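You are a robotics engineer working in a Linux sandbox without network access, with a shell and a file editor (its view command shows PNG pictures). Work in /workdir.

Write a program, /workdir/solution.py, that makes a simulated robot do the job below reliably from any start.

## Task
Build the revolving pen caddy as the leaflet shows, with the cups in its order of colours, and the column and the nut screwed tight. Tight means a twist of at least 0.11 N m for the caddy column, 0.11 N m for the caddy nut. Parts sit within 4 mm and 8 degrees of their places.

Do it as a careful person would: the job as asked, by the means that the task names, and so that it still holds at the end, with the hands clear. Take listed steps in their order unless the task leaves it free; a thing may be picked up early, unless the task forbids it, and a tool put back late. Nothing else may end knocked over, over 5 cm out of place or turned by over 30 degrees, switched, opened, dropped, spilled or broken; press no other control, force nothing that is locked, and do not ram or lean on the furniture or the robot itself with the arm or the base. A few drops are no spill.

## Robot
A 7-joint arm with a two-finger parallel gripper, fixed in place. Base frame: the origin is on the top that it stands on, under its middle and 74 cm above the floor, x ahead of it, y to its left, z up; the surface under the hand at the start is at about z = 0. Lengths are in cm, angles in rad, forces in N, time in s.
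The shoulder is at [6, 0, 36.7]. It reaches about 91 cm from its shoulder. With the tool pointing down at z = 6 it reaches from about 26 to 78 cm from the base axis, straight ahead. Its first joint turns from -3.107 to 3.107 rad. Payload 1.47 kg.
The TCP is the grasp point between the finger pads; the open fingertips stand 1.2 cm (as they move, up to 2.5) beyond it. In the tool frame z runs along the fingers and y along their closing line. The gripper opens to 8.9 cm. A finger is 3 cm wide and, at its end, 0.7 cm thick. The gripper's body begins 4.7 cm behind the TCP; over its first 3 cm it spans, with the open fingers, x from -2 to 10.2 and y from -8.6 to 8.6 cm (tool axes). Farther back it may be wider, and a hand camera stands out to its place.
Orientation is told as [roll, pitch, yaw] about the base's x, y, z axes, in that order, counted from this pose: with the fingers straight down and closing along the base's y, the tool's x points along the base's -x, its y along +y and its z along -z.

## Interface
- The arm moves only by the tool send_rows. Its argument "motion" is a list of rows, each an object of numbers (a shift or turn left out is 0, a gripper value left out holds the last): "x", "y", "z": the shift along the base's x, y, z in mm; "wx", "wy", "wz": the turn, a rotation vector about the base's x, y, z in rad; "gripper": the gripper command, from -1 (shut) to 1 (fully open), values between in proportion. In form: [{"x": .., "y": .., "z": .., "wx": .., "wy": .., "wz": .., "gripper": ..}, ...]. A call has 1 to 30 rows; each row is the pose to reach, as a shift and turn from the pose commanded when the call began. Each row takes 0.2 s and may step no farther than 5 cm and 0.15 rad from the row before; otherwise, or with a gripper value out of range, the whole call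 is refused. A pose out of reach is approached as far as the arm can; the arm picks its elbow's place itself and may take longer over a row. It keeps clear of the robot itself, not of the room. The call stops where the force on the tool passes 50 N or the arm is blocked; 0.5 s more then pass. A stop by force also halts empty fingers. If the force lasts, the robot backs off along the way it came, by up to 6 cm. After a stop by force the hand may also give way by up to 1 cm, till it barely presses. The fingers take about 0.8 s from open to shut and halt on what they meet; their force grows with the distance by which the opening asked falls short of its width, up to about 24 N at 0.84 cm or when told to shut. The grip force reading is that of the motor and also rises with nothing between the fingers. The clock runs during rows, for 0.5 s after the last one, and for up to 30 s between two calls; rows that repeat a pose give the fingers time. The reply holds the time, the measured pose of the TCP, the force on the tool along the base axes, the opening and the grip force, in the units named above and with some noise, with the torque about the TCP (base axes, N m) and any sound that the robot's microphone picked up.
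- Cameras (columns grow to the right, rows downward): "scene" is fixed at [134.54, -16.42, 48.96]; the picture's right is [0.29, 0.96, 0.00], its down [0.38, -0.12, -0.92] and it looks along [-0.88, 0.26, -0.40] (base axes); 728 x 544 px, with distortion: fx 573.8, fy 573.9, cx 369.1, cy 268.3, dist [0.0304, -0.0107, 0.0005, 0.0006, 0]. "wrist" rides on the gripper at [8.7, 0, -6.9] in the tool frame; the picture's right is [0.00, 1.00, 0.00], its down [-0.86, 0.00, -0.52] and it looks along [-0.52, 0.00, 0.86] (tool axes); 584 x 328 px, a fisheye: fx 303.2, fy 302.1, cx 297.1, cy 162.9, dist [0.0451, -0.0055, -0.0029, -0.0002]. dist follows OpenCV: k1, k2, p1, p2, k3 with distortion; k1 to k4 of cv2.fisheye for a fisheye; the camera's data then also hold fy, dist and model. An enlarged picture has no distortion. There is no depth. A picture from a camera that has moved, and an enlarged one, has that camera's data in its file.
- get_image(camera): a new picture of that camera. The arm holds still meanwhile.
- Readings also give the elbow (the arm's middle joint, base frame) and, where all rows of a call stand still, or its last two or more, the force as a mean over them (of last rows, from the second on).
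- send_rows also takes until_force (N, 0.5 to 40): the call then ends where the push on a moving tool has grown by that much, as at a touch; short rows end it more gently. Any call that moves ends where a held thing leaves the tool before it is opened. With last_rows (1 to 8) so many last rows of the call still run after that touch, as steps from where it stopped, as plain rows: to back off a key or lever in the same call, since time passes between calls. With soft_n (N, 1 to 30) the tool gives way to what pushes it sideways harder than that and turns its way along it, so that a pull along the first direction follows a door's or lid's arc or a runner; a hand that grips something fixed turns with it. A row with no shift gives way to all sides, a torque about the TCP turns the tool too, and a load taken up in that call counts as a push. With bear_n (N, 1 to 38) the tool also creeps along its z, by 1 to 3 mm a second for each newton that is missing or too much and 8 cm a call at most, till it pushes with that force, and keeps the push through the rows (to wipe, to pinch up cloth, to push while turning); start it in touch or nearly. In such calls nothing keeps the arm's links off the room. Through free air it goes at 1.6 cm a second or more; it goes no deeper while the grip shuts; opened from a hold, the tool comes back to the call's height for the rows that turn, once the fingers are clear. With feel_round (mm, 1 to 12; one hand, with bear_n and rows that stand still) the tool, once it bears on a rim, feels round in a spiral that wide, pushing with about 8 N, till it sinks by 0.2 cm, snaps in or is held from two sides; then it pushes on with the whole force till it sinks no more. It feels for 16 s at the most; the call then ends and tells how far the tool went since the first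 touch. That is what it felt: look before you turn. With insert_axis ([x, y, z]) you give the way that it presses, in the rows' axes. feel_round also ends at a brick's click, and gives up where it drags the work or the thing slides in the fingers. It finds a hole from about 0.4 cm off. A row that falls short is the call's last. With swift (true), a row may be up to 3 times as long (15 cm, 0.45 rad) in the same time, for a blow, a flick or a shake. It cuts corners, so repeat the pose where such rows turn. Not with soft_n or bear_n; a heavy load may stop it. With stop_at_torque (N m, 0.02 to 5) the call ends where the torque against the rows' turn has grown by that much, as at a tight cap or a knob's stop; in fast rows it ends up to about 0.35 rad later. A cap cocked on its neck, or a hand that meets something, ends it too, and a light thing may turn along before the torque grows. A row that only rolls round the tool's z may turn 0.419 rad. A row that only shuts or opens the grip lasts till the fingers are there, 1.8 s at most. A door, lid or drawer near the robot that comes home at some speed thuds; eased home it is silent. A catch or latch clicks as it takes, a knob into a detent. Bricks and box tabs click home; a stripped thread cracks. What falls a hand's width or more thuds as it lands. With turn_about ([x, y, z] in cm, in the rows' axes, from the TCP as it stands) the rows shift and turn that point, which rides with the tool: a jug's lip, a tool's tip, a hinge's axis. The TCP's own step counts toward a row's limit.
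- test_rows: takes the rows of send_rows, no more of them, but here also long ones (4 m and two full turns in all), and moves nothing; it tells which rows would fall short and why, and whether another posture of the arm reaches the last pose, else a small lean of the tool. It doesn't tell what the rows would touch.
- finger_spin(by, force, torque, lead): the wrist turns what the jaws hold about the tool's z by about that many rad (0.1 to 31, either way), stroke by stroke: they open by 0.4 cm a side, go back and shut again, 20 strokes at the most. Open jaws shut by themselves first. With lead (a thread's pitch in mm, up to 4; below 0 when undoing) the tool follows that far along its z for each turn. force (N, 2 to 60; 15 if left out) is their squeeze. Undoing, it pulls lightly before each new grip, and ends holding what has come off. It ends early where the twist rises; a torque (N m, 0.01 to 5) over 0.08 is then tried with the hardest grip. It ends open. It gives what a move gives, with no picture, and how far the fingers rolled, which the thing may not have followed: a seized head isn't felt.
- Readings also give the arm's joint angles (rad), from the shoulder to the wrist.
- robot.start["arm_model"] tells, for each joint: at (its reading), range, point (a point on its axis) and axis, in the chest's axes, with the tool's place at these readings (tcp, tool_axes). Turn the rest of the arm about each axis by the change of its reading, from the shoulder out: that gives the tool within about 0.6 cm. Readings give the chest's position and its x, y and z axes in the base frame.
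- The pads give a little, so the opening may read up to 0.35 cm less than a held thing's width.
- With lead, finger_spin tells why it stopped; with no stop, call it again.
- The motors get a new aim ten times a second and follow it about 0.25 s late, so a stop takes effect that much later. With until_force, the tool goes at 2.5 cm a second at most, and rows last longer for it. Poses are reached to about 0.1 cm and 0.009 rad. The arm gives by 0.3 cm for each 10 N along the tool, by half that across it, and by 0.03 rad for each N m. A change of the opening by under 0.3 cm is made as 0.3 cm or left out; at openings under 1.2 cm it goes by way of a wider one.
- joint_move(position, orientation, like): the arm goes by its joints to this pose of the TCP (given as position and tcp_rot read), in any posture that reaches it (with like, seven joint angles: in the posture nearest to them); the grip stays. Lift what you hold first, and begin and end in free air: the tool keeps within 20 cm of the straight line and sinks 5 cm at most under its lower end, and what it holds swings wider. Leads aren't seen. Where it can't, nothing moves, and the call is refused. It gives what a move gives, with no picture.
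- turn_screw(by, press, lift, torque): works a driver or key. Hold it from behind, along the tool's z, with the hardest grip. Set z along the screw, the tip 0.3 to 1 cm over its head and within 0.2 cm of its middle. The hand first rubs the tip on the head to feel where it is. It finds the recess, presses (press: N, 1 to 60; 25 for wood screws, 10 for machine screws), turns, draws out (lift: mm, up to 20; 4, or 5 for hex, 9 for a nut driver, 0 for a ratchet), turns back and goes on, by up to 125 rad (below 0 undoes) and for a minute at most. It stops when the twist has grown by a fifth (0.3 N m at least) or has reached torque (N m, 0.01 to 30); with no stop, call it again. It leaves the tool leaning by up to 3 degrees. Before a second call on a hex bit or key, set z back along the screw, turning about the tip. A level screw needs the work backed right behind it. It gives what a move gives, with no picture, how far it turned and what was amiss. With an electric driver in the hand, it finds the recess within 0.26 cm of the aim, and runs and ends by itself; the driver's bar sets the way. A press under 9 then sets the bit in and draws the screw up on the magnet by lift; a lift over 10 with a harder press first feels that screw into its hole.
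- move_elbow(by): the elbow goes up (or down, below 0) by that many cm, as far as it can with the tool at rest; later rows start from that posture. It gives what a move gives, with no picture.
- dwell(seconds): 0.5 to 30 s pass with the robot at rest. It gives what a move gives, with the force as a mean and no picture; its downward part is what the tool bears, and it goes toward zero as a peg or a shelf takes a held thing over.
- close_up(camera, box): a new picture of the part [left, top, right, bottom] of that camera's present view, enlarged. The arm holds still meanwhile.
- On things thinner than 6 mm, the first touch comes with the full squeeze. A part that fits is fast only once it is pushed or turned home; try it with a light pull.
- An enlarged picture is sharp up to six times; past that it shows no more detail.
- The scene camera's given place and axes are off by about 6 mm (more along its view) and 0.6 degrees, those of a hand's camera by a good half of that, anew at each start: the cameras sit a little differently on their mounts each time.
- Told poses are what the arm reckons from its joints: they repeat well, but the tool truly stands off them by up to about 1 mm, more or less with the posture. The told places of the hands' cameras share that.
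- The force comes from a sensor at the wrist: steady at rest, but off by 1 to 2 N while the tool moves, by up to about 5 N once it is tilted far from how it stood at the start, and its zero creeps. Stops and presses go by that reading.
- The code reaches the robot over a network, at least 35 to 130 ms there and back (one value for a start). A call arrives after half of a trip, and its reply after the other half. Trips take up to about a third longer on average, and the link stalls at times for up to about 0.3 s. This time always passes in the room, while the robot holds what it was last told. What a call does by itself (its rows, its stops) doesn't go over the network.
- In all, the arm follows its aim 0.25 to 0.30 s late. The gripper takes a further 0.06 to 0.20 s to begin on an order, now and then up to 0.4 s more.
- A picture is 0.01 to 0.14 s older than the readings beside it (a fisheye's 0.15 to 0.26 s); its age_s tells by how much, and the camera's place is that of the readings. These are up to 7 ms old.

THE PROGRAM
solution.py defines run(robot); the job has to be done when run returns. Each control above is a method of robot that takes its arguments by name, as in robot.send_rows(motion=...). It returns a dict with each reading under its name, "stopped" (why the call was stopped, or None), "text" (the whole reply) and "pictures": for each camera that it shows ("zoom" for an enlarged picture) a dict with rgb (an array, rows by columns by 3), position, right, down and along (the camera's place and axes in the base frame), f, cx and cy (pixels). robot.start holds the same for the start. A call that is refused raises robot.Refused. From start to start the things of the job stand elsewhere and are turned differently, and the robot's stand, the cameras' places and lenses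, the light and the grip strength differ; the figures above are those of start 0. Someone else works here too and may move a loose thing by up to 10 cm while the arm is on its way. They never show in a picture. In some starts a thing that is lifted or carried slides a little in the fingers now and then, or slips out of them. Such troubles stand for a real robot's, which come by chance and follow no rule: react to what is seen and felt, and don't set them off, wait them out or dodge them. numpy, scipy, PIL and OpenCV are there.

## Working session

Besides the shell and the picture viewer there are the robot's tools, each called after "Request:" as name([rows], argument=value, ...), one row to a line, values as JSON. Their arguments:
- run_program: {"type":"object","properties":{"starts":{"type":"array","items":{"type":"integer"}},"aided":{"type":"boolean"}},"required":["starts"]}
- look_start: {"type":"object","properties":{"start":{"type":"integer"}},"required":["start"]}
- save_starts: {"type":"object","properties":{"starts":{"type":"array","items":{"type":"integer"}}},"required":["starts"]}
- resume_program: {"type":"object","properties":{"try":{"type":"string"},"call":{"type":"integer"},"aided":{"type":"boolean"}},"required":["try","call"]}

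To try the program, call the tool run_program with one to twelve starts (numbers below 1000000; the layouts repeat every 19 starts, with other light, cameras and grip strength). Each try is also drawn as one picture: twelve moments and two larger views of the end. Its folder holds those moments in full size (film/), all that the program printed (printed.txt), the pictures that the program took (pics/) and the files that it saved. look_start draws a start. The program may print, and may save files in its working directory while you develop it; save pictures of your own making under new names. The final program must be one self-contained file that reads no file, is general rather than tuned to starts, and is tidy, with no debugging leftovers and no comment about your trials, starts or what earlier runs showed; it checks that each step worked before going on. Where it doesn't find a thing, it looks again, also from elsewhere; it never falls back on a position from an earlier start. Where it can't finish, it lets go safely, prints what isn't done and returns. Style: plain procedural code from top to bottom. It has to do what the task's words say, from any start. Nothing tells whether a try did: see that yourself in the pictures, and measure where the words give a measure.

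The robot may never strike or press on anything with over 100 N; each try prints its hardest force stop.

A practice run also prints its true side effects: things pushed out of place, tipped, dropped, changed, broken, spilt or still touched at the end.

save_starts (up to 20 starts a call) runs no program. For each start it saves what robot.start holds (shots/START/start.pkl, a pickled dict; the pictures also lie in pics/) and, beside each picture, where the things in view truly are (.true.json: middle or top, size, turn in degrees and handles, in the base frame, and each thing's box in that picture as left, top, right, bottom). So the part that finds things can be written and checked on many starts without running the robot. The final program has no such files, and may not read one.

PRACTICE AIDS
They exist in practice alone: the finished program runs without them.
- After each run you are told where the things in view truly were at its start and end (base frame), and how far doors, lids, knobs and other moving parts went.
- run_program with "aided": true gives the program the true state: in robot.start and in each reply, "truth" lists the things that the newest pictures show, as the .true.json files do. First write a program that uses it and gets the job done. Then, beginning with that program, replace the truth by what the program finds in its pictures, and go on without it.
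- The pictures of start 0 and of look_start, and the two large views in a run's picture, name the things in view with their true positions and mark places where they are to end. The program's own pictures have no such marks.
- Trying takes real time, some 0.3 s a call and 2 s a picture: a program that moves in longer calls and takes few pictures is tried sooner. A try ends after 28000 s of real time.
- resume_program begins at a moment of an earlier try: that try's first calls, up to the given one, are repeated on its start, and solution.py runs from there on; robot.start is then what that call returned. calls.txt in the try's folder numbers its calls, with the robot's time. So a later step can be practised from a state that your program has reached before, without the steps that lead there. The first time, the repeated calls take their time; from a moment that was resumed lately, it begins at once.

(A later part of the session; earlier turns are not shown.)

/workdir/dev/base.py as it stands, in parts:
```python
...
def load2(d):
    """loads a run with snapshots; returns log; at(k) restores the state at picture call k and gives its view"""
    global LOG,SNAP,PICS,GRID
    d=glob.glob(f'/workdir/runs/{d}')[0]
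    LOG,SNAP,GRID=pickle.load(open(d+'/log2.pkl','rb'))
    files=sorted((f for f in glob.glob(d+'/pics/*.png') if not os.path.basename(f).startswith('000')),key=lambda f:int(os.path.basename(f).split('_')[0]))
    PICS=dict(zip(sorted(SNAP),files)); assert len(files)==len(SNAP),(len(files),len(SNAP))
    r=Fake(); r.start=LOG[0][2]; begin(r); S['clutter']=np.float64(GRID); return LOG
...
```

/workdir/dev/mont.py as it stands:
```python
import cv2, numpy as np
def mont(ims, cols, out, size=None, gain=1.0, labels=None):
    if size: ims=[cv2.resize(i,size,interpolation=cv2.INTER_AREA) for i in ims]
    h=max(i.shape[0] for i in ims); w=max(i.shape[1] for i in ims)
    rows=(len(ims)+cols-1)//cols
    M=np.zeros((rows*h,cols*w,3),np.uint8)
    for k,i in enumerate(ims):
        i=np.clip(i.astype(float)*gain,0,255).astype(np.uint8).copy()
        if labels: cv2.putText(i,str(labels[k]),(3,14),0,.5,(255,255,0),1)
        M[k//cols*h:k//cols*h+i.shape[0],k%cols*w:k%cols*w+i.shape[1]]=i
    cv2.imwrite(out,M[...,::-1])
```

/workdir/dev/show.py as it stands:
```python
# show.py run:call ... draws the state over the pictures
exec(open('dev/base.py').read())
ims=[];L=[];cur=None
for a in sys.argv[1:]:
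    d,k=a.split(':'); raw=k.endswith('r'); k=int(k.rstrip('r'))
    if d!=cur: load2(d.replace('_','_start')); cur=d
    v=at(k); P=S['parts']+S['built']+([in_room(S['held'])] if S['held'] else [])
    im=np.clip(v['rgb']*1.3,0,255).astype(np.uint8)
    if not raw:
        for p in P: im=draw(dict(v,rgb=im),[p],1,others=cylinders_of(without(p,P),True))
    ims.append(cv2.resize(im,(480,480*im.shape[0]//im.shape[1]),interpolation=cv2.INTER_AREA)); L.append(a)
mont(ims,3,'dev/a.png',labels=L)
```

Request:
run_program(starts=[48,57,74,56,39,40,41,43,44,47,70,52], aided=true)

```text
start 48: the program ran to its end; ended at 1486 s after 672 calls; force stops 0; side effects: caddy knob on the floor; picture: runs/013_start48/film.png
truly, at the start (base frame, cm): bearing ring middle [52.8, 23.2, 1.5], turned -144.0 degrees; large deck middle [73.5, 5.5, 2.5], turned -180.0 degrees; brass collar middle [84.8, 22.1, 1.1], turned 77.0 degrees; small deck middle [63.5, 21.5, 2.1], turned -180.0 degrees; red pen cup middle [21.0, 8.0, 4.9], turned -180.0 degrees; yellow pen cup middle [28.1, 0.4, 4.9], turned -65.0 degrees; green pen cup middle [36.0, 18.3, 4.9], turned -37.0 degrees; blue pen cup middle [21.0, -0.5, 4.9], turned 180.0 degrees; orange pen cup middle [23.3, 27.2, 4.9], turned 159.0 degrees; clip pot middle [39.0, 10.5, 2.4], turned -157.0 degrees; clip pot middle [43.2, 19.5, 2.4], turned -93.0 degrees; clip pot middle [31.5, 31.0, 1.6], turned -4.0 degrees; clip pot middle [35.2, 1.6, 2.4], turned -173.0 degrees; caddy column middle [30.0, 16.5, 6.8], turned -180.0 degrees; caddy nut middle [12.5, 23.1, 1.5], turned 172.0 degrees; leaflet middle [23.2, -23.4, 13.3], turned -179.0 degrees
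truly, at the end (base frame, cm): large deck middle [50.0, 6.5, 5.3], turned 171.0 degrees; small deck middle [50.0, 6.5, 16.7], turned 140.0 degrees; red pen cup middle [44.1, 9.5, 8.3], turned -95.0 degrees; yellow pen cup middle [45.4, 1.8, 8.3], turned -10.0 degrees; green pen cup middle [53.0, 0.6, 8.3], turned -116.0 degrees; blue pen cup middle [56.6, 7.5, 8.3], turned 128.0 degrees; orange pen cup middle [51.1, 13.0, 8.3], turned 120.0 degrees; clip pot middle [33.2, 7.4, 2.4], turned -166.0 degrees; clip pot middle [43.2, 19.5, 2.4], turned -93.0 degrees; clip pot middle [31.5, 31.0, 1.6], turned -4.0 degrees; clip pot middle [35.2, 1.6, 2.4], turned -173.0 degrees; caddy column middle [50.0, 6.5, 13.5], turned 175.0 degrees; caddy nut middle [38.4, 64.5, -72.1], turned -101.0 degrees; caddy kit board middle [50.0, 11.5, 1.5], turned 180.0 degrees
Trying again: dev drop collar
Trying again: dev drop column
Trying again: dev drop yellow cup
Trying again: the nut is not in the fingers
Trying again: the nut is not where it was
RuntimeError('dev: part not found')
done 11 calls 673 cpu 298

start 57: the program ran to its end; ended at 848 s after 359 calls; force stops 0; side effects: none; picture: runs/013_start57/film.png
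truly, at the start (base frame, cm): bearing ring middle [49.8, 1.1, 1.5], turned 2.0 degrees; large deck middle [26.5, 14.5, 2.5], turned 0.0 degrees; brass collar middle [25.8, 0.1, 1.4], turned -91.0 degrees; small deck middle [36.5, -1.5, 2.1], turned 0.0 degrees; red pen cup middle [70.6, 17.0, 4.9], turned -125.0 degrees; yellow pen cup middle [52.9, -5.8, 4.9], turned -32.0 degrees; green pen cup middle [82.7, -3.7, 4.9], turned 72.0 degrees; blue pen cup middle [79.0, 20.5, 4.9], turned 0.0 degrees; orange pen cup middle [79.8, 4.4, 4.9], turned -138.0 degrees; clip pot middle [62.5, 14.3, 2.4], turned 128.0 degrees; clip pot middle [40.5, 10.0, 2.4], turned -87.0 degrees; clip pot middle [64.2, -9.6, 1.9], turned 150.0 degrees; clip pot middle [65.3, 2.5, 2.4], turned 139.0 degrees; caddy column middle [70.0, 3.5, 6.8], turned 0.0 degrees; caddy nut middle [57.7, 3.5, 2.4], turned -131.0 degrees
truly, at the end (base frame, cm): large deck middle [50.0, 13.5, 5.3], turned 38.0 degrees; brass collar middle [50.0, 13.5, 7.4], turned 149.0 degrees; small deck middle [36.5, -1.5, 2.1], turned 0.0 degrees; red pen cup middle [70.6, 17.0, 4.9], turned -125.0 degrees; yellow pen cup middle [52.9, -5.8, 4.9], turned -32.0 degrees; green pen cup middle [82.7, -3.7, 4.9], turned 72.0 degrees; blue pen cup middle [79.0, 20.5, 4.9], turned 0.0 degrees; orange pen cup middle [79.8, 4.4, 4.9], turned -138.0 degrees; clip pot middle [62.5, 14.3, 2.4], turned 128.0 degrees; clip pot middle [44.9, -0.2, 2.4], turned -27.0 degrees; clip pot middle [64.2, -9.6, 1.9], turned 149.0 degrees; clip pot middle [65.3, 2.5, 2.4], turned 139.0 degrees; caddy column middle [64.5, 10.4, 6.4], turned -10.0 degrees; caddy nut middle [57.6, 3.6, 2.4], turned 140.0 degrees; caddy foot middle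 [50.0, 13.5, 5.0], turned 0.0 degrees; caddy kit board middle [50.0, 8.5, 1.5], turned 0.0 degrees
Trying again: dev drop collar
Trying again: the collar won't go down
Trying again: dev drop column
RuntimeError('dev: part not found')
done 4 calls 360 cpu 201

start 74: the program ran to its end; ended at 1655 s after 700 calls; force stops 0; side effects: none; picture: runs/013_start74/film.png
truly, at the start (base frame, cm): bearing ring middle [75.4, 18.9, 1.2], turned 5.0 degrees; large deck middle [73.5, -4.5, 2.5], turned 180.0 degrees; brass collar middle [76.0, 10.7, 1.4], turned 38.0 degrees; small deck middle [61.5, 14.8, 2.1], turned -48.0 degrees; red pen cup middle [18.4, 0.9, 4.9], turned 63.0 degrees; yellow pen cup middle [38.8, -3.3, 4.9], turned -29.0 degrees; green pen cup middle [27.4, 15.2, 4.9], turned 172.0 degrees; blue pen cup middle [21.0, -10.5, 4.9], turned 180.0 degrees; orange pen cup middle [25.6, -4.1, 4.9], turned -180.0 degrees; clip pot middle [34.0, 17.7, 2.4], turned 79.0 degrees; clip pot middle [45.8, 14.0, 2.4], turned 180.0 degrees; clip pot middle [40.6, 17.6, 2.4], turned 48.0 degrees; clip pot middle [40.0, 6.8, 2.4], turned 22.0 degrees; caddy column middle [30.0, 6.5, 6.8], turned 180.0 degrees; caddy nut middle [20.3, 12.9, 2.4], turned -60.0 degrees; caddy kit board middle [50.0, 1.5, 1.5], turned 180.0 degrees
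truly, at the end (base frame, cm): large deck middle [50.0, -3.5, 5.3], turned -130.0 degrees; brass collar middle [50.0, -3.5, 7.4], turned 22.0 degrees; small deck middle [50.0, -3.5, 16.7], turned -57.0 degrees; yellow pen cup middle [51.6, -10.0, 8.3], turned -80.0 degrees; green pen cup middle [56.7, -4.0, 8.3], turned -167.0 degrees; blue pen cup middle [52.6, 2.7, 8.3], turned 4.0 degrees; orange pen cup middle [45.0, 0.7, 8.3], turned -29.0 degrees; clip pot middle [48.0, -0.4, 17.6], turned 86.0 degrees; clip pot middle [52.0, -6.6, 17.6], turned 70.0 degrees; clip pot middle [53.1, -1.5, 17.6], turned 35.0 degrees; clip pot middle [46.9, -5.5, 17.6], turned 78.0 degrees; caddy column middle [50.0, -3.5, 13.5], turned 165.0 degrees; caddy nut middle [50.0, -3.5, 19.8], turned 119.0 degrees; caddy kit board middle [50.0, 1.5, 1.5], turned 180.0 degrees; yellow school t-shirt middle [83.1, -30.4, 3.2], its own corners (two of the hem, then the upper outer ends) [[84.5, -38.9, 0.2], [82.7, -31.2, 0.1], [92.9, -25.6, 0.1], [75.7, -36.1, 0.1]], the middle of its top edge [85.8, -21.4, 0.2], 20% lying open
Trying again: the fingers missed the yellow cup
Trying again: dev drop ring
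Trying again: dev drop column
Trying again: dev drop blue cup
The caddy is built.
done 16 calls 701 cpu 236

start 56: the program ran to its end; ended at 1829 s after 777 calls; force stops 0; side effects: none; picture: runs/013_start56/film.png
truly, at the start (base frame, cm): bearing ring middle [46.9, -15.7, 1.5], turned -24.0 degrees; large deck middle [25.5, -13.5, 2.5], turned 90.0 degrees; brass collar middle [46.4, -24.6, 1.1], turned 122.0 degrees; small deck middle [41.5, -3.5, 2.1], turned 90.0 degrees; red pen cup middle [49.9, 50.5, 2.4], turned 5.0 degrees; yellow pen cup middle [37.3, 7.2, 4.9], turned -141.0 degrees; green pen cup middle [27.0, 34.6, 4.9], turned -82.0 degrees; blue pen cup middle [19.5, 39.0, 4.9], turned 90.0 degrees; orange pen cup middle [29.3, 26.9, 4.9], turned 40.0 degrees; clip pot middle [46.0, 21.5, 2.4], turned -25.0 degrees; clip pot middle [21.3, 24.2, 2.4], turned 14.0 degrees; clip pot middle [38.5, 15.2, 2.4], turned -57.0 degrees; clip pot middle [38.1, 36.7, 2.4], turned -102.0 degrees; caddy column middle [36.5, 30.0, 6.8], turned 90.0 degrees; caddy nut middle [28.2, 44.6, 1.7], turned 90.0 degrees; caddy foot middle [26.5, 10.0, 5.0], turned 90.0 degrees
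truly, at the end (base frame, cm): large deck middle [26.5, 10.0, 5.3], turned -170.0 degrees; brass collar middle [26.5, 10.0, 7.4], turned 58.0 degrees; small deck middle [26.5, 10.0, 16.7], turned 164.0 degrees; red pen cup middle [23.6, 4.1, 8.3], turned 163.0 degrees; yellow pen cup middle [31.3, 5.3, 8.3], turned 158.0 degrees; green pen cup middle [32.4, 13.1, 8.3], turned -152.0 degrees; blue pen cup middle [25.3, 16.5, 8.3], turned 63.0 degrees; orange pen cup middle [20.0, 10.9, 8.3], turned 11.0 degrees; clip pot middle [25.5, 6.4, 17.6], turned 51.0 degrees; clip pot middle [30.1, 8.9, 17.6], turned 12.0 degrees; clip pot middle [27.5, 13.6, 17.6], turned 50.0 degrees; clip pot middle [22.9, 10.9, 17.6], turned -49.0 degrees; caddy column middle [26.5, 10.0, 13.5], turned 13.0 degrees; caddy nut middle [26.5, 10.0, 19.8], turned -99.0 degrees; caddy foot middle [26.5, 10.0, 5.0], turned 90.0 degrees; caddy kit board middle [31.5, 10.0, 1.5], turned 90.0 degrees
Trying again: dev drop ring
Trying again: dev drop column
Trying again: the fingers missed the pot
Trying again: dev drop pot
The caddy is built.
done 16 calls 778 cpu 315

start 39: the program ran to its end; ended at 1663 s after 700 calls; force stops 0; side effects: none; picture: runs/013_start39/film.png
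truly, at the start (base frame, cm): bearing ring middle [52.1, -14.4, 1.5], turned -99.0 degrees; large deck middle [30.5, -13.5, 2.5], turned 90.0 degrees; brass collar middle [52.5, -22.8, 1.4], turned 37.0 degrees; small deck middle [46.5, -3.5, 2.1], turned 90.0 degrees; red pen cup middle [33.0, 39.0, 4.9], turned 90.0 degrees; yellow pen cup middle [40.4, 23.9, 4.9], turned -89.0 degrees; green pen cup middle [43.9, 50.0, 2.4], turned -2.0 degrees; blue pen cup middle [24.5, 39.0, 4.9], turned 90.0 degrees; orange pen cup middle [34.7, 31.9, 4.9], turned 147.0 degrees; clip pot middle [51.4, 33.9, 2.4], turned -98.0 degrees; clip pot middle [45.4, 5.5, 2.4], turned 8.0 degrees; clip pot middle [31.8, 46.2, 1.5], turned -109.0 degrees; clip pot middle [25.8, 19.7, 2.4], turned 111.0 degrees; caddy column middle [41.5, 30.0, 6.8], turned 90.0 degrees; caddy nut middle [26.8, 26.6, 2.4], turned 159.0 degrees; caddy foot middle [31.5, 10.0, 5.0], turned 90.0 degrees
truly, at the end (base frame, cm): large deck middle [31.5, 10.0, 5.3], turned 111.0 degrees; brass collar middle [31.5, 10.0, 7.4], turned 81.0 degrees; small deck middle [31.5, 10.0, 16.7], turned 163.0 degrees; red pen cup middle [25.2, 11.8, 8.3], turned 24.0 degrees; yellow pen cup middle [27.9, 4.5, 8.3], turned 156.0 degrees; green pen cup middle [35.6, 4.8, 8.3], turned -32.0 degrees; blue pen cup middle [37.8, 12.3, 8.3], turned 69.0 degrees; orange pen cup middle [31.2, 16.7, 8.3], turned 143.0 degrees; clip pot middle [27.9, 11.0, 17.6], turned -27.0 degrees; clip pot middle [35.1, 8.9, 17.6], turned -40.0 degrees; clip pot middle [32.6, 13.6, 17.6], turned -102.0 degrees; clip pot middle [30.5, 6.4, 17.6], turned -4.0 degrees; caddy column middle [31.5, 10.0, 13.5], turned 47.0 degrees; caddy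 nut middle [31.5, 10.0, 19.8], turned 29.0 degrees; caddy foot middle [31.5, 10.0, 5.0], turned 90.0 degrees; caddy kit board middle [36.5, 10.0, 1.5], turned 90.0 degrees
Trying again: dev drop pot
Trying again: dev drop column
Trying again: dev drop nut
Trying again: a part has left its seat
The caddy is built.
done 16 calls 701 cpu 235

start 40: the program ran to its end; ended at 653 s after 287 calls; force stops 0; side effects: none; picture: runs/013_start40/film.png
truly, at the start (base frame, cm): bearing ring middle [38.7, -14.5, 1.5], turned 98.0 degrees; large deck middle [25.5, -13.5, 2.5], turned 90.0 degrees; brass collar middle [48.8, -23.9, 1.0], turned -86.0 degrees; small deck middle [41.5, -3.5, 2.1], turned 90.0 degrees; red pen cup middle [43.9, 39.3, 4.9], turned -63.0 degrees; yellow pen cup middle [17.3, 31.4, 4.9], turned 16.0 degrees; green pen cup middle [27.8, 39.3, 4.9], turned 169.0 degrees; blue pen cup middle [19.5, 39.0, 4.9], turned 90.0 degrees; orange pen cup middle [26.8, 30.9, 4.9], turned -173.0 degrees; clip pot middle [38.7, 23.7, 2.4], turned -121.0 degrees; clip pot middle [49.5, 21.7, 1.9], turned -95.0 degrees; clip pot middle [29.9, 22.2, 2.4], turned 108.0 degrees; clip pot middle [42.8, 32.6, 2.4], turned 150.0 degrees; caddy column middle [36.5, 30.0, 6.8], turned 90.0 degrees; caddy nut middle [21.9, 23.9, 2.4], turned 124.0 degrees; caddy foot middle [26.5, 10.0, 5.0], turned 90.0 degrees
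truly, at the end (base frame, cm): large deck middle [26.5, 10.0, 5.3], turned -169.0 degrees; brass collar middle [26.6, 10.0, 7.4], turned 83.0 degrees; small deck middle [41.5, -3.5, 2.1], turned 90.0 degrees; red pen cup middle [43.9, 39.3, 4.9], turned -63.0 degrees; yellow pen cup middle [17.3, 31.4, 4.9], turned 16.0 degrees; green pen cup middle [27.8, 39.3, 4.9], turned 169.0 degrees; blue pen cup middle [19.5, 39.0, 4.9], turned 90.0 degrees; orange pen cup middle [26.8, 30.9, 4.9], turned -173.0 degrees; clip pot middle [38.7, 23.7, 2.4], turned -121.0 degrees; clip pot middle [49.5, 21.7, 1.9], turned -95.0 degrees; clip pot middle [29.9, 22.2, 2.4], turned 108.0 degrees; clip pot middle [42.8, 32.6, 2.4], turned 150.0 degrees; caddy column middle [39.6, 33.7, 6.4], turned 92.0 degrees; caddy nut middle [21.6, 23.8, 2.4], turned -162.0 degrees; caddy foot middle [26.5, 10.0, 5.0], turned 90.0 degrees; caddy kit board middle [31.5, 10.0, 1.5], turned 90.0 degrees
Trying again: the column is not in the fingers
Trying again: dev drop column
RuntimeError('dev: part not found')
done 4 calls 288 cpu 193

start 41: the program ran to its end; ended at 716 s after 363 calls; force stops 0; side effects: none; picture: runs/013_start41/film.png
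truly, at the start (base frame, cm): bearing ring middle [33.2, -0.2, 1.5], turned -105.0 degrees; large deck middle [35.4, -13.5, 2.5], turned 90.0 degrees; brass collar middle [55.6, -12.5, 1.4], turned 140.0 degrees; small deck middle [51.4, -3.5, 2.1], turned 90.0 degrees; red pen cup middle [39.9, 22.1, 4.9], turned 14.0 degrees; yellow pen cup middle [52.5, 6.5, 4.9], turned 102.0 degrees; green pen cup middle [46.3, 50.3, 2.4], turned 173.0 degrees; blue pen cup middle [29.4, 39.0, 4.9], turned 90.0 degrees; orange pen cup middle [48.7, 13.9, 4.9], turned 34.0 degrees; clip pot middle [46.2, 22.3, 2.4], turned 0.0 degrees; clip pot middle [56.8, 16.4, 2.4], turned -87.0 degrees; clip pot middle [38.4, 34.6, 2.4], turned 51.0 degrees; clip pot middle [39.1, 0.5, 2.4], turned -91.0 degrees; caddy column middle [46.4, 30.0, 6.8], turned 90.0 degrees; caddy nut middle [33.0, 25.3, 2.4], turned 65.0 degrees; caddy foot middle [36.4, 10.0, 5.0], turned 90.0 degrees
truly, at the end (base frame, cm): large deck middle [36.3, 10.0, 5.3], turned 109.0 degrees; brass collar middle [36.4, 10.1, 7.4], turned 166.0 degrees; small deck middle [51.4, -3.5, 2.1], turned 90.0 degrees; red pen cup middle [38.7, 26.7, 4.9], turned 153.0 degrees; yellow pen cup middle [52.5, 6.5, 4.9], turned 102.0 degrees; green pen cup middle [45.1, 51.7, 2.4], turned 2.0 degrees; blue pen cup middle [29.4, 39.0, 4.9], turned 90.0 degrees; orange pen cup middle [48.0, 18.0, 4.9], turned 31.0 degrees; clip pot middle [46.2, 22.3, 2.4], turned 0.0 degrees; clip pot middle [56.8, 16.4, 2.4], turned -87.0 degrees; clip pot middle [38.4, 34.6, 2.4], turned 51.0 degrees; clip pot middle [51.5, -20.6, 2.4], turned -111.0 degrees; caddy column middle [40.4, 42.5, 2.0], turned -176.0 degrees; caddy nut middle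 [31.2, 26.0, 2.4], turned 157.0 degrees; caddy foot middle [36.4, 10.0, 5.0], turned 90.0 degrees; caddy kit board middle [41.4, 10.0, 1.5], turned 90.0 degrees
Trying again: dev drop red cup
Trying again: dev drop orange cup
Trying again: dev drop column
RuntimeError('dev: part not found')
done 4 calls 364 cpu 191

start 43: the program ran to its end; ended at 1191 s after 512 calls; force stops 0; side effects: none; picture: runs/013_start43/film.png
truly, at the start (base frame, cm): bearing ring middle [51.6, 24.7, 1.2], turned 40.0 degrees; large deck middle [34.6, 8.5, 2.5], turned 135.0 degrees; brass collar middle [23.5, 16.3, 1.4], turned 7.0 degrees; small deck middle [38.9, 26.9, 2.1], turned 135.0 degrees; red pen cup middle [16.9, 43.1, 4.9], turned 66.0 degrees; yellow pen cup middle [6.5, 43.8, 4.9], turned 14.0 degrees; green pen cup middle [1.3, 50.6, 4.9], turned 2.0 degrees; blue pen cup middle [-6.7, 41.4, 4.9], turned 135.0 degrees; orange pen cup middle [8.7, 31.2, 4.9], turned -64.0 degrees; clip pot middle [13.9, 60.3, 2.4], turned -41.0 degrees; clip pot middle [34.2, 43.0, 1.9], turned 69.0 degrees; clip pot middle [33.1, 34.1, 2.4], turned 35.0 degrees; clip pot middle [24.7, 38.3, 2.4], turned 134.0 degrees; caddy column middle [11.6, 47.0, 6.8], turned 135.0 degrees; caddy nut middle [16.3, 52.8, 2.4], turned -161.0 degrees; caddy kit board middle [22.3, 29.4, 1.5], turned 135.0 degrees
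truly, at the end (base frame, cm): large deck middle [21.7, 28.5, 5.3], turned 152.0 degrees; brass collar middle [21.7, 28.5, 7.4], turned 29.0 degrees; small deck middle [38.9, 26.9, 2.1], turned 135.0 degrees; red pen cup middle [16.9, 43.1, 4.9], turned 66.0 degrees; yellow pen cup middle [6.7, 43.8, 4.9], turned 14.0 degrees; green pen cup middle [1.2, 50.7, 4.9], turned 1.0 degrees; blue pen cup middle [0.4, 39.1, 4.9], turned 135.0 degrees; orange pen cup middle [8.7, 31.2, 4.9], turned -64.0 degrees; clip pot middle [13.9, 60.3, 2.4], turned -41.0 degrees; clip pot middle [44.8, 14.8, 2.4], turned 40.0 degrees; clip pot middle [33.1, 34.1, 2.4], turned 35.0 degrees; caddy column middle [21.7, 28.5, 13.5], turned -62.0 degrees; caddy nut middle [16.3, 52.8, 2.4], turned -161.0 degrees; leaflet middle [-31.6, 52.1, 13.3], turned 118.0 degrees
Trying again: dev drop pot
Trying again: dev drop column
Trying again: dev drop blue cup
Gave up: the move was stopped: stopped in row 20: the arm was blocked (arm near the robot's body); the commanded pose is now the measured one
Not in place: blue cup, green cup, yellow cup, red cup, orange cup, small deck, nut, pot, pot, pot, pot
done 5 calls 513 cpu 166

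start 44: the program ran to its end; ended at 1400 s after 609 calls; force stops 0; side effects: none; picture: runs/013_start44/film.png
truly, at the start (base frame, cm): bearing ring middle [74.5, 20.7, 1.5], turned 22.0 degrees; large deck middle [73.5, 5.5, 2.5], turned -180.0 degrees; brass collar middle [80.1, 27.9, 1.4], turned -70.0 degrees; small deck middle [63.9, 25.1, 2.1], turned 86.0 degrees; red pen cup middle [37.4, 22.8, 4.9], turned 16.0 degrees; yellow pen cup middle [30.0, -0.5, 4.9], turned -180.0 degrees; green pen cup middle [26.6, 27.2, 4.9], turned -83.0 degrees; blue pen cup middle [21.0, -0.5, 4.9], turned -180.0 degrees; orange pen cup middle [19.0, 5.7, 4.9], turned 177.0 degrees; clip pot middle [60.3, 0.5, 2.4], turned -164.0 degrees; clip pot middle [19.8, 21.9, 2.4], turned 101.0 degrees; clip pot middle [53.1, 17.9, 2.4], turned -139.0 degrees; clip pot middle [37.5, 12.9, 2.4], turned 120.0 degrees; caddy column middle [30.0, 16.5, 6.8], turned -180.0 degrees; caddy nut middle [38.7, 2.1, 2.4], turned -56.0 degrees; caddy foot middle [50.0, 6.5, 5.0], turned -180.0 degrees
truly, at the end (base frame, cm): large deck middle [50.0, 6.5, 5.3], turned 173.0 degrees; brass collar middle [50.0, 6.5, 7.4], turned 151.0 degrees; small deck middle [50.1, 6.5, 16.7], turned 47.0 degrees; red pen cup middle [50.8, 13.1, 8.3], turned 27.0 degrees; yellow pen cup middle [44.1, 9.2, 8.3], turned 128.0 degrees; green pen cup middle [45.6, 1.7, 8.3], turned -65.0 degrees; blue pen cup middle [53.2, 0.7, 8.3], turned 98.0 degrees; orange pen cup middle [56.5, 7.8, 8.3], turned 167.0 degrees; clip pot middle [52.7, 9.2, 17.6], turned 132.0 degrees; clip pot middle [52.8, 4.0, 17.6], turned 8.0 degrees; clip pot middle [47.4, 9.0, 17.6], turned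 -103.0 degrees; clip pot middle [47.5, 3.8, 17.6], turned 56.0 degrees; caddy column middle [50.1, 6.5, 13.5], turned 160.0 degrees; caddy nut middle [50.1, 6.5, 19.8], turned 138.0 degrees; caddy kit board middle [50.0, 11.5, 1.5], turned -180.0 degrees; yellow school t-shirt middle [83.1, -20.4, 3.2], its own corners (two of the hem, then the upper outer ends) [[84.5, -28.9, 0.2], [82.7, -21.2, 0.1], [92.9, -15.6, 0.1], [75.7, -26.1, 0.1]], the middle of its top edge [85.8, -11.4, 0.2], 20% lying open
Trying again: dev drop large deck
Trying again: dev drop column
Trying again: dev drop red cup
The caddy is built.
done 16 calls 610 cpu 136

start 47: the program ran to its end; ended at 2110 s after 901 calls; force stops 0; side effects: none; picture: runs/013_start47/film.png
truly, at the start (base frame, cm): bearing ring middle [55.5, -49.8, 1.5], turned 135.0 degrees; large deck middle [41.7, -62.2, 2.5], turned 135.0 degrees; brass collar middle [66.3, -53.6, 1.0], turned -155.0 degrees; small deck middle [46.0, -43.8, 2.1], turned 135.0 degrees; red pen cup middle [24.0, -19.2, 4.9], turned 136.0 degrees; yellow pen cup middle [34.9, -37.7, 4.9], turned 116.0 degrees; green pen cup middle [8.3, -16.9, 4.9], turned -107.0 degrees; blue pen cup middle [0.4, -29.3, 4.9], turned 135.0 degrees; orange pen cup middle [17.3, -34.5, 4.9], turned 40.0 degrees; clip pot middle [43.7, -28.3, 1.6], turned 140.0 degrees; clip pot middle [10.9, -26.9, 2.4], turned 54.0 degrees; clip pot middle [32.8, -51.3, 2.4], turned -145.0 degrees; clip pot middle [24.3, -8.8, 1.6], turned 139.0 degrees; caddy column middle [18.7, -23.7, 6.8], turned 135.0 degrees; caddy nut middle [-3.1, -22.6, 1.5], turned 138.0 degrees; caddy foot middle [25.8, -44.9, 5.0], turned 135.0 degrees
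truly, at the end (base frame, cm): large deck middle [25.9, -44.9, 5.3], turned -118.0 degrees; brass collar middle [25.9, -44.9, 7.4], turned 79.0 degrees; small deck middle [25.8, -44.9, 16.7], turned 164.0 degrees; red pen cup middle [21.0, -49.5, 8.3], turned 58.0 degrees; yellow pen cup middle [28.8, -50.9, 8.3], turned 80.0 degrees; green pen cup middle [32.4, -44.0, 8.3], turned -75.0 degrees; blue pen cup middle [27.0, -38.5, 8.3], turned -121.0 degrees; orange pen cup middle [20.0, -41.8, 8.3], turned 39.0 degrees; clip pot middle [26.8, -41.4, 17.6], turned 174.0 degrees; clip pot middle [24.7, -48.4, 17.6], turned -20.0 degrees; clip pot middle [29.5, -46.0, 17.6], turned -82.0 degrees; clip pot middle [22.3, -43.9, 17.6], turned 7.0 degrees; caddy column middle [25.8, -44.9, 13.5], turned -153.0 degrees; caddy nut middle [25.8, -44.9, 19.8], turned -135.0 degrees; caddy foot middle [25.8, -44.9, 5.0], turned 135.0 degrees; caddy kit board middle [29.4, -41.4, 1.5], turned 135.0 degrees
Trying again: dev drop pot
Trying again: dev drop column
Trying again: the column did not get tight
Trying again: dev drop nut
The caddy is built.
done 16 calls 902 cpu 321

start 70: the program did not end by itself; ended at 474 s after 274 calls; force stops 0; side effects: caddy pot on the floor; picture: runs/013_start70/film.png
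truly, at the start (base frame, cm): bearing ring middle [44.0, -14.5, 1.5], turned 90.0 degrees; large deck middle [25.5, -13.5, 2.5], turned 90.0 degrees; brass collar middle [43.7, -22.1, 1.4], turned 130.0 degrees; small deck middle [41.5, -3.5, 2.1], turned 90.0 degrees; red pen cup middle [27.3, 50.6, 2.4], turned 177.0 degrees; yellow pen cup middle [22.1, 30.1, 4.9], turned 111.0 degrees; green pen cup middle [35.8, 41.9, 4.9], turned -177.0 degrees; blue pen cup middle [19.5, 39.0, 4.9], turned 90.0 degrees; orange pen cup middle [43.2, 28.1, 4.9], turned 48.0 degrees; clip pot middle [26.2, 19.0, 2.4], turned 91.0 degrees; clip pot middle [49.8, 12.9, 1.9], turned 107.0 degrees; clip pot middle [36.2, 21.6, 2.4], turned -24.0 degrees; clip pot middle [51.0, 42.7, 1.6], turned -95.0 degrees; caddy column middle [36.5, 30.0, 6.8], turned 90.0 degrees; caddy nut middle [39.1, 14.9, 2.4], turned 96.0 degrees; caddy foot middle [26.5, 10.0, 5.0], turned 90.0 degrees
truly, at the end (base frame, cm): large deck middle [26.5, 10.0, 5.3], turned 120.0 degrees; brass collar middle [26.5, 10.0, 7.4], turned -176.0 degrees; small deck middle [41.5, -3.5, 2.1], turned 90.0 degrees; red pen cup middle [27.3, 50.6, 2.4], turned 177.0 degrees; yellow pen cup middle [22.1, 30.1, 4.9], turned 111.0 degrees; green pen cup middle [31.2, 37.2, 4.9], turned -173.0 degrees; blue pen cup middle [19.5, 39.0, 4.9], turned 90.0 degrees; orange pen cup middle [43.2, 28.1, 4.9], turned 48.0 degrees; clip pot middle [24.2, 34.8, 2.4], turned 105.0 degrees; clip pot middle [49.8, 13.0, 1.9], turned 107.0 degrees; clip pot middle [7.7, 237.1, -72.4], turned 75.0 degrees; clip pot middle [51.0, 42.7, 1.6], turned -95.0 degrees; caddy column middle [31.2, 15.8, 2.0], turned 62.0 degrees; caddy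 nut middle [38.7, 14.9, 2.4], turned 179.0 degrees; leaflet middle [-1.2, 59.0, 13.3], turned 93.0 degrees
Trying again: something is in the way of the pot
Trying again: dev drop column

start 52: the program ran to its end; ended at 1423 s after 595 calls; force stops 0; side effects: none; picture: runs/013_start52/film.png
truly, at the start (base frame, cm): bearing ring middle [62.8, -52.2, 1.5], turned 140.0 degrees; large deck middle [41.7, -62.2, 2.5], turned 135.0 degrees; brass collar middle [52.1, -51.1, 1.4], turned -121.0 degrees; small deck middle [46.0, -43.8, 2.1], turned 135.0 degrees; red pen cup middle [29.4, -22.0, 4.9], turned -137.0 degrees; yellow pen cup middle [13.0, -31.2, 4.9], turned -121.0 degrees; green pen cup middle [33.0, -36.6, 4.9], turned -28.0 degrees; blue pen cup middle [0.4, -29.3, 4.9], turned 135.0 degrees; orange pen cup middle [22.5, -32.1, 4.9], turned 157.0 degrees; clip pot middle [40.0, -34.3, 2.4], turned 135.0 degrees; clip pot middle [37.0, -23.2, 1.9], turned 97.0 degrees; clip pot middle [19.5, -17.8, 2.4], turned -166.0 degrees; clip pot middle [8.1, -37.7, 2.4], turned 30.0 degrees; caddy column middle [18.7, -23.7, 6.8], turned 135.0 degrees; caddy nut middle [13.9, -22.8, 2.4], turned -132.0 degrees; caddy kit board middle [29.4, -41.4, 1.5], turned 135.0 degrees
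truly, at the end (base frame, cm): large deck middle [25.9, -44.9, 5.3], turned -118.0 degrees; brass collar middle [25.9, -44.9, 7.4], turned -120.0 degrees; small deck middle [25.9, -44.9, 16.7], turned 165.0 degrees; red pen cup middle [21.1, -49.6, 8.3], turned -129.0 degrees; yellow pen cup middle [28.8, -50.9, 8.3], turned -111.0 degrees; green pen cup middle [32.4, -44.0, 8.3], turned -96.0 degrees; blue pen cup middle [27.0, -38.5, 8.3], turned -151.0 degrees; orange pen cup middle [20.0, -41.8, 8.3], turned 142.0 degrees; clip pot middle [29.4, -45.9, 17.6], turned 42.0 degrees; clip pot middle [26.9, -41.3, 17.6], turned -13.0 degrees; clip pot middle [24.9, -48.4, 17.6], turned 159.0 degrees; clip pot middle [22.3, -43.9, 17.6], turned 123.0 degrees; caddy column middle [25.8, -44.9, 13.5], turned 147.0 degrees; caddy nut middle [25.8, -44.9, 19.8], turned 107.0 degrees; caddy foot middle [25.8, -44.9, 5.0], turned 135.0 degrees; caddy kit board middle [29.4, -41.4, 1.5], turned 135.0 degrees
Trying again: dev drop ring
Trying again: dev drop collar
Trying again: dev drop column
Trying again: the fingers missed the nut
The caddy is built.
done 16 calls 596 cpu 173
```

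```bash
cd /workdir; ls runs/013_start70; tail -5 runs/013_start70/calls.txt | cut -c1-200; cat runs/013_start70/printed.txt | tail -5; grep -n "" runs/013_start70/calls.txt | sed -n 60,112p | cut -c1-170; echo; sed -n '/measure nut/,$p' runs/013_start48/events.txt | head -12 | cut -c1-160; cat /tmp/st1.txt | cut -c1-200
```

```text
calls.txt
film
film.png
pics
printed.txt
solution.py
264 467.5 s dwell
265 467.6 s close_up
266 473.1 s joint_move
267 474.2 s dwell
268 474.3 s close_up
Trying again: something is in the way of the pot
Trying again: dev drop column
60:60 111.1 s close_up
61:61 113.8 s send_rows
62:62 115.5 s joint_move
63:63 116.5 s dwell
64:64 116.6 s close_up
65:65 118.0 s send_rows
66:66 122.2 s send_rows
67:67 123.3 s dwell
68:68 123.4 s close_up
69:69 124.8 s send_rows
70:70 125.9 s dwell
71:71 127.8 s send_rows
72:72 129.2 s joint_move
73:73 130.5 s send_rows
74:74 132.3 s send_rows
75:75 133.5 s joint_move
76:76 134.7 s send_rows
77:77 135.8 s send_rows
78:78 136.8 s send_rows
79:79 138.2 s send_rows
80:80 139.6 s send_rows
81:81 141.9 s joint_move
82:82 143.0 s dwell
83:83 143.1 s get_image
84:84 144.7 s joint_move
85:85 145.7 s dwell
86:86 145.8 s get_image
87:87 147.6 s joint_move
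88:88 148.6 s dwell
89:89 148.7 s get_image
90:90 151.0 s joint_move
91:91 152.1 s dwell
92:92 152.2 s get_image
93:93 157.6 s joint_move
94:94 158.6 s dwell
95:95 158.7 s close_up
96:96 161.7 s send_rows
97:97 163.2 s joint_move
98:98 164.3 s dwell
99:99 164.4 s close_up
100:100 167.2 s send_rows
101:101 171.4 s send_rows
102:102 172.5 s dwell
103:103 172.6 s close_up
104:104 174.6 s send_rows
105:105 175.7 s dwell
106:106 177.5 s send_rows
107:107 178.5 s joint_move
108:108 181.1 s joint_move
109:109 182.1 s send_rows
110:110 183.2 s dwell
111:111 183.3 s close_up
112:112 184.1 s send_rows

 471 measure nut p[12.17 21.32  1.42] t90 moved [-0.07  0.01 -0.06]
 475 is_between_fingers True 0.79 74 [-0.05 -0.16  0.03]
 477 grip nut step None w 2.96 tilt 35.77 held [-1.62 -0.    3.64] [ 0.82 -0.   -0.57]
 478 STOP send_rows stopped in row 6: the held thing left the tool; the commanded pose is now the measured one
 478 TROUBLE the nut is not in the fingers
 491 refit_caddy True [49.96  6.54  0.9 ] [ 0.16 -0.7 ] 0.59 996
 500 inspect nut p[ 37.4  -24.7   16.32] t30 -> None
 510 inspect nut p[45.77 47.83 16.13] t49 -> None
 520 inspect nut p[69.24 50.06 16.37] t62 -> None
 532 survey 5 missing []
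 535 refit_caddy True [50.05  6.59  0.9 ] [ 0.16 -0.7 ] 0.70 607
 547 inspect nut p[53.17 14.19  2.42] t91 -> None
100 (14, 15) cpu 43 leaf 99 nut_ 21>0; 19
101 (5, 17) cpu 32 leaf 7.2 18
102 (8, 3) cpu 17 leaf 8.1 17
103 (10, 5) cpu 41 leaf 4.8 21
104 (13, 15) cpu 167 leaf 99 nut_ 2>0; !!no part that leads on to the red cup can be gripped; 20
105 (5, 12) cpu 112 leaf 99 pot_ 2>0; 20
106 (10, 18) cpu 114 leaf 9.0 bluecup_ 12>0; 20
107 (2, 12) cpu 77 leaf 99 nut_ 2>0; 20
108 (0, 16) cpu 66 leaf 99 nut_ 20>10; 19
109 (10, 10) cpu 84 leaf 99 20
110 (11, 17) cpu 118 leaf 8.6 nut_ 12>10; !!no part that leads on to the pot can be gripped; 19
111 (9, 2) cpu 910 leaf 99 19
112 (3, 2) cpu 195 leaf 99 nut_ 2>0; 20
113 (5, 1) cpu 111 leaf 9.4 yellowcup_ 5>0; 20
114 (3, 13) cpu 163 leaf 5.8 nut_ 12>0; 22
115 (11, 13) cpu 138 leaf 9.7 greencup_ 3>0; nut_ 12>0; pot_ 3>10; 23
116 (4, 3) cpu 38 leaf 6.6 nut_ 4>0; 18
117 (2, 16) cpu 27 leaf 99 16
118 (7, 17) cpu 52 leaf 7.2 nut_ 20>20; 20
119 (8, 18) cpu 65 leaf 4.4 19
120 (6, 16) cpu 49 leaf 99 19
121 (5, 12) cpu 83 leaf 99 pot_ 2>0; 20
122 (16, 15) cpu 49 leaf 99 nut_ 9>10; 18
123 (0, 12) cpu 35 leaf 99 18
124 (16, 14) cpu 78 leaf 99 redcup_ 4>5; nut_ 14>5; 21
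125 (8, 16) cpu 52 leaf 99 nut_ 15>0; 19
126 (5, 0) cpu 58 leaf 99 orangecup_ 1>0; 20
127 (9, 1) cpu 88 leaf 5.5 nut_ 6>0; pot_ 7>0; 22
128 (13, 12) cpu 99 leaf 99 nut_ 2>0; pot_ 5>0; 23
129 (10, 7) cpu 62 leaf 99 18
130 (13, 8) cpu 118 leaf 99 bluecup_ 2>0; pot_ 5>0; 24
131 (8, 12) cpu 48 leaf 99 nut_ 0>0; 22
132 (16, 2) cpu 61 leaf 99 nut_ 9>0; 17
133 (9, 18) cpu 83 leaf 9.0 nut_ 3>0; 21
134 (14, 18) cpu 81 leaf 9.7 pot_ 30>30; 19
135 (9, 10) cpu 59 leaf 99 !!no part that leads on to the nut can be gripped; 21
136 (18, 2) cpu 70 leaf 99 !!no part that leads on to the ring can be gripped; 19
137 (9, 16) cpu 61 leaf 99 pot_ 7>0; 19
138 (12, 10) cpu 38 leaf 99 nut_ 4>0; 18
139 (8, 7) cpu 58 leaf 99 18
```

View /workdir/runs/013_start70/film.png

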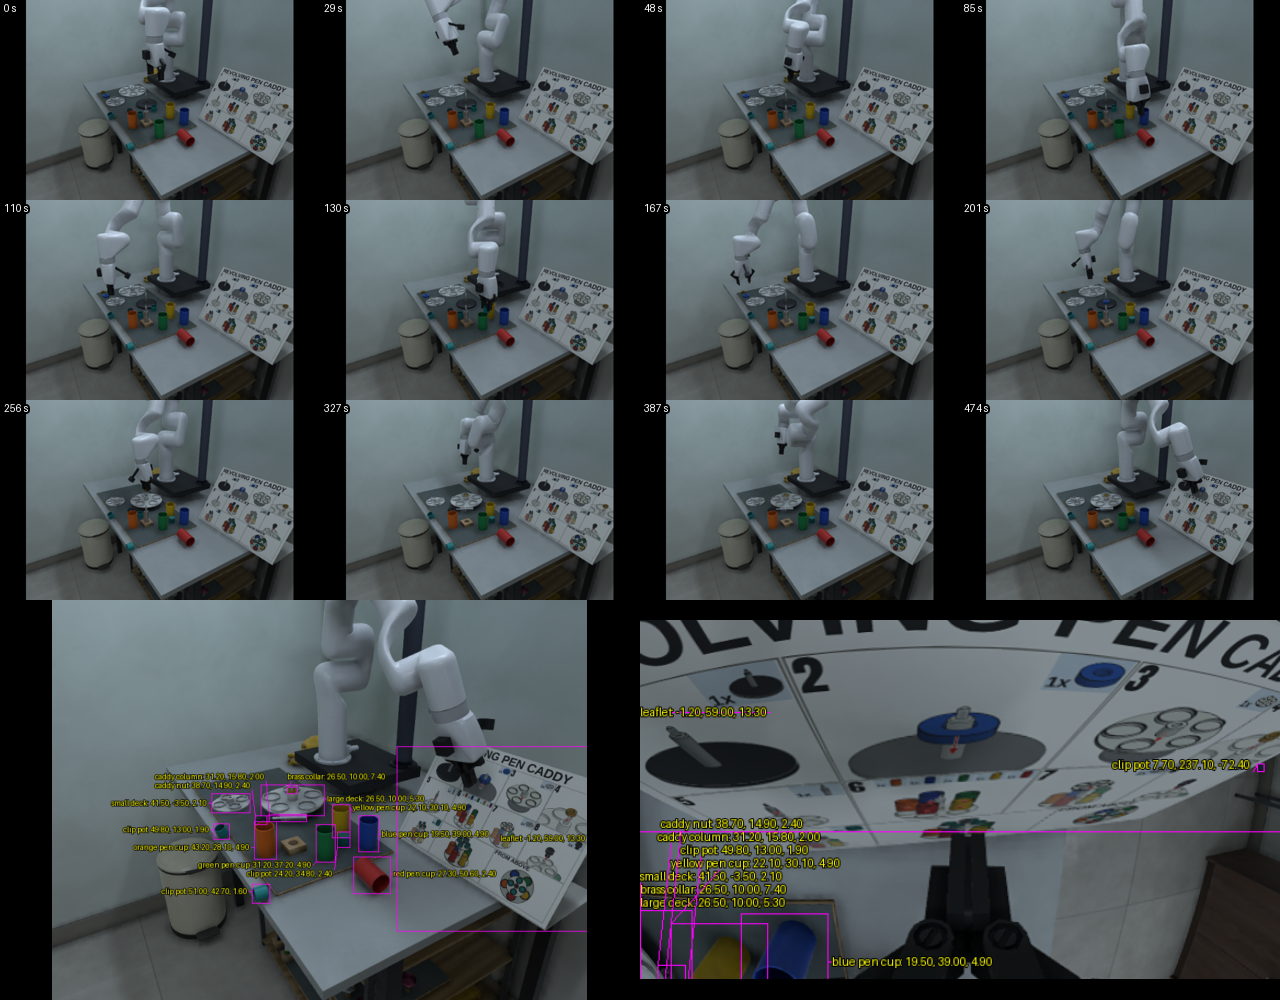

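```bash
cd /workdir; free -m | head -2; cat /sys/fs/cgroup/memory.max /sys/fs/cgroup/memory.peak 2>/dev/null; cat /sys/fs/cgroup/memory.events 2>/dev/null | tr '\n' ' '; python - <<'EOF'
exec(open('dev/base.py').read())
L=load2('013_start48')
for k in range(476,480):
    n,kw,r,_=L[k]; print(k,n,{a:(b if a!='motion' else (len(b),{x:round(y,1) for x,y in b[-1].items()})) for a,b in kw.items() if a not in('like','orientation')}, r.get('position'),r.get('tcp_rot'),r.get('contact_force'),r.get('grip_width'))
print(L[478][2]['text'][-260:])
EOF
sed -n 73,80p runs/013_start70/calls.txt | cut -c1-200;  python dev/show.py 013_48:471 013_48:475 013_48:482r 013_48:485r 013_48:488r 013_48:491r
```

```text
               total        used        free      shared  buff/cache   available
Mem:            3984         361        3187          13         663        3622
476 send_rows {'motion': (1, {'gripper': -1.0})} [12.98, 24.65, 3.46] [-0.177, -0.602, -1.621] [-0.4, -3.0, -1.9] 2.96
477 dwell {'seconds': 0.5} [12.98, 24.65, 3.46] [-0.177, -0.602, -1.621] [-0.4, -3.2, -2.0] 2.96
478 send_rows {'motion': (6, {'x': 12.2, 'y': -1.9, 'z': 84.1, 'wx': 0.0, 'wy': 0.0, 'wz': 0.0})} [14.25, 24.42, 11.92] [-0.176, -0.601, -1.621] [-0.7, -3.0, -1.9] 0.0
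479 send_rows {'motion': (1, {'gripper': -1.0})} [14.25, 24.43, 11.91] [-0.176, -0.602, -1.621] [-0.7, -3.0, -2.0] 0.0
.3, 63.89]
joints allow a turn about the tool's z of: [3.316, -2.967]
chest position: [-0.0, -0.01, 36.7]
chest axes: [[1.0, 0.0, 0.0], [0.0, 1.0, 0.0], [0.0, 0.0, 1.0]]
stopped in row 6: the held thing left the tool; the commanded pose is now the measured one
73 130.5 s send_rows
74 132.3 s send_rows
75 133.5 s joint_move
76 134.7 s send_rows
77 135.8 s send_rows
78 136.8 s send_rows
79 138.2 s send_rows
80 139.6 s send_rows
```

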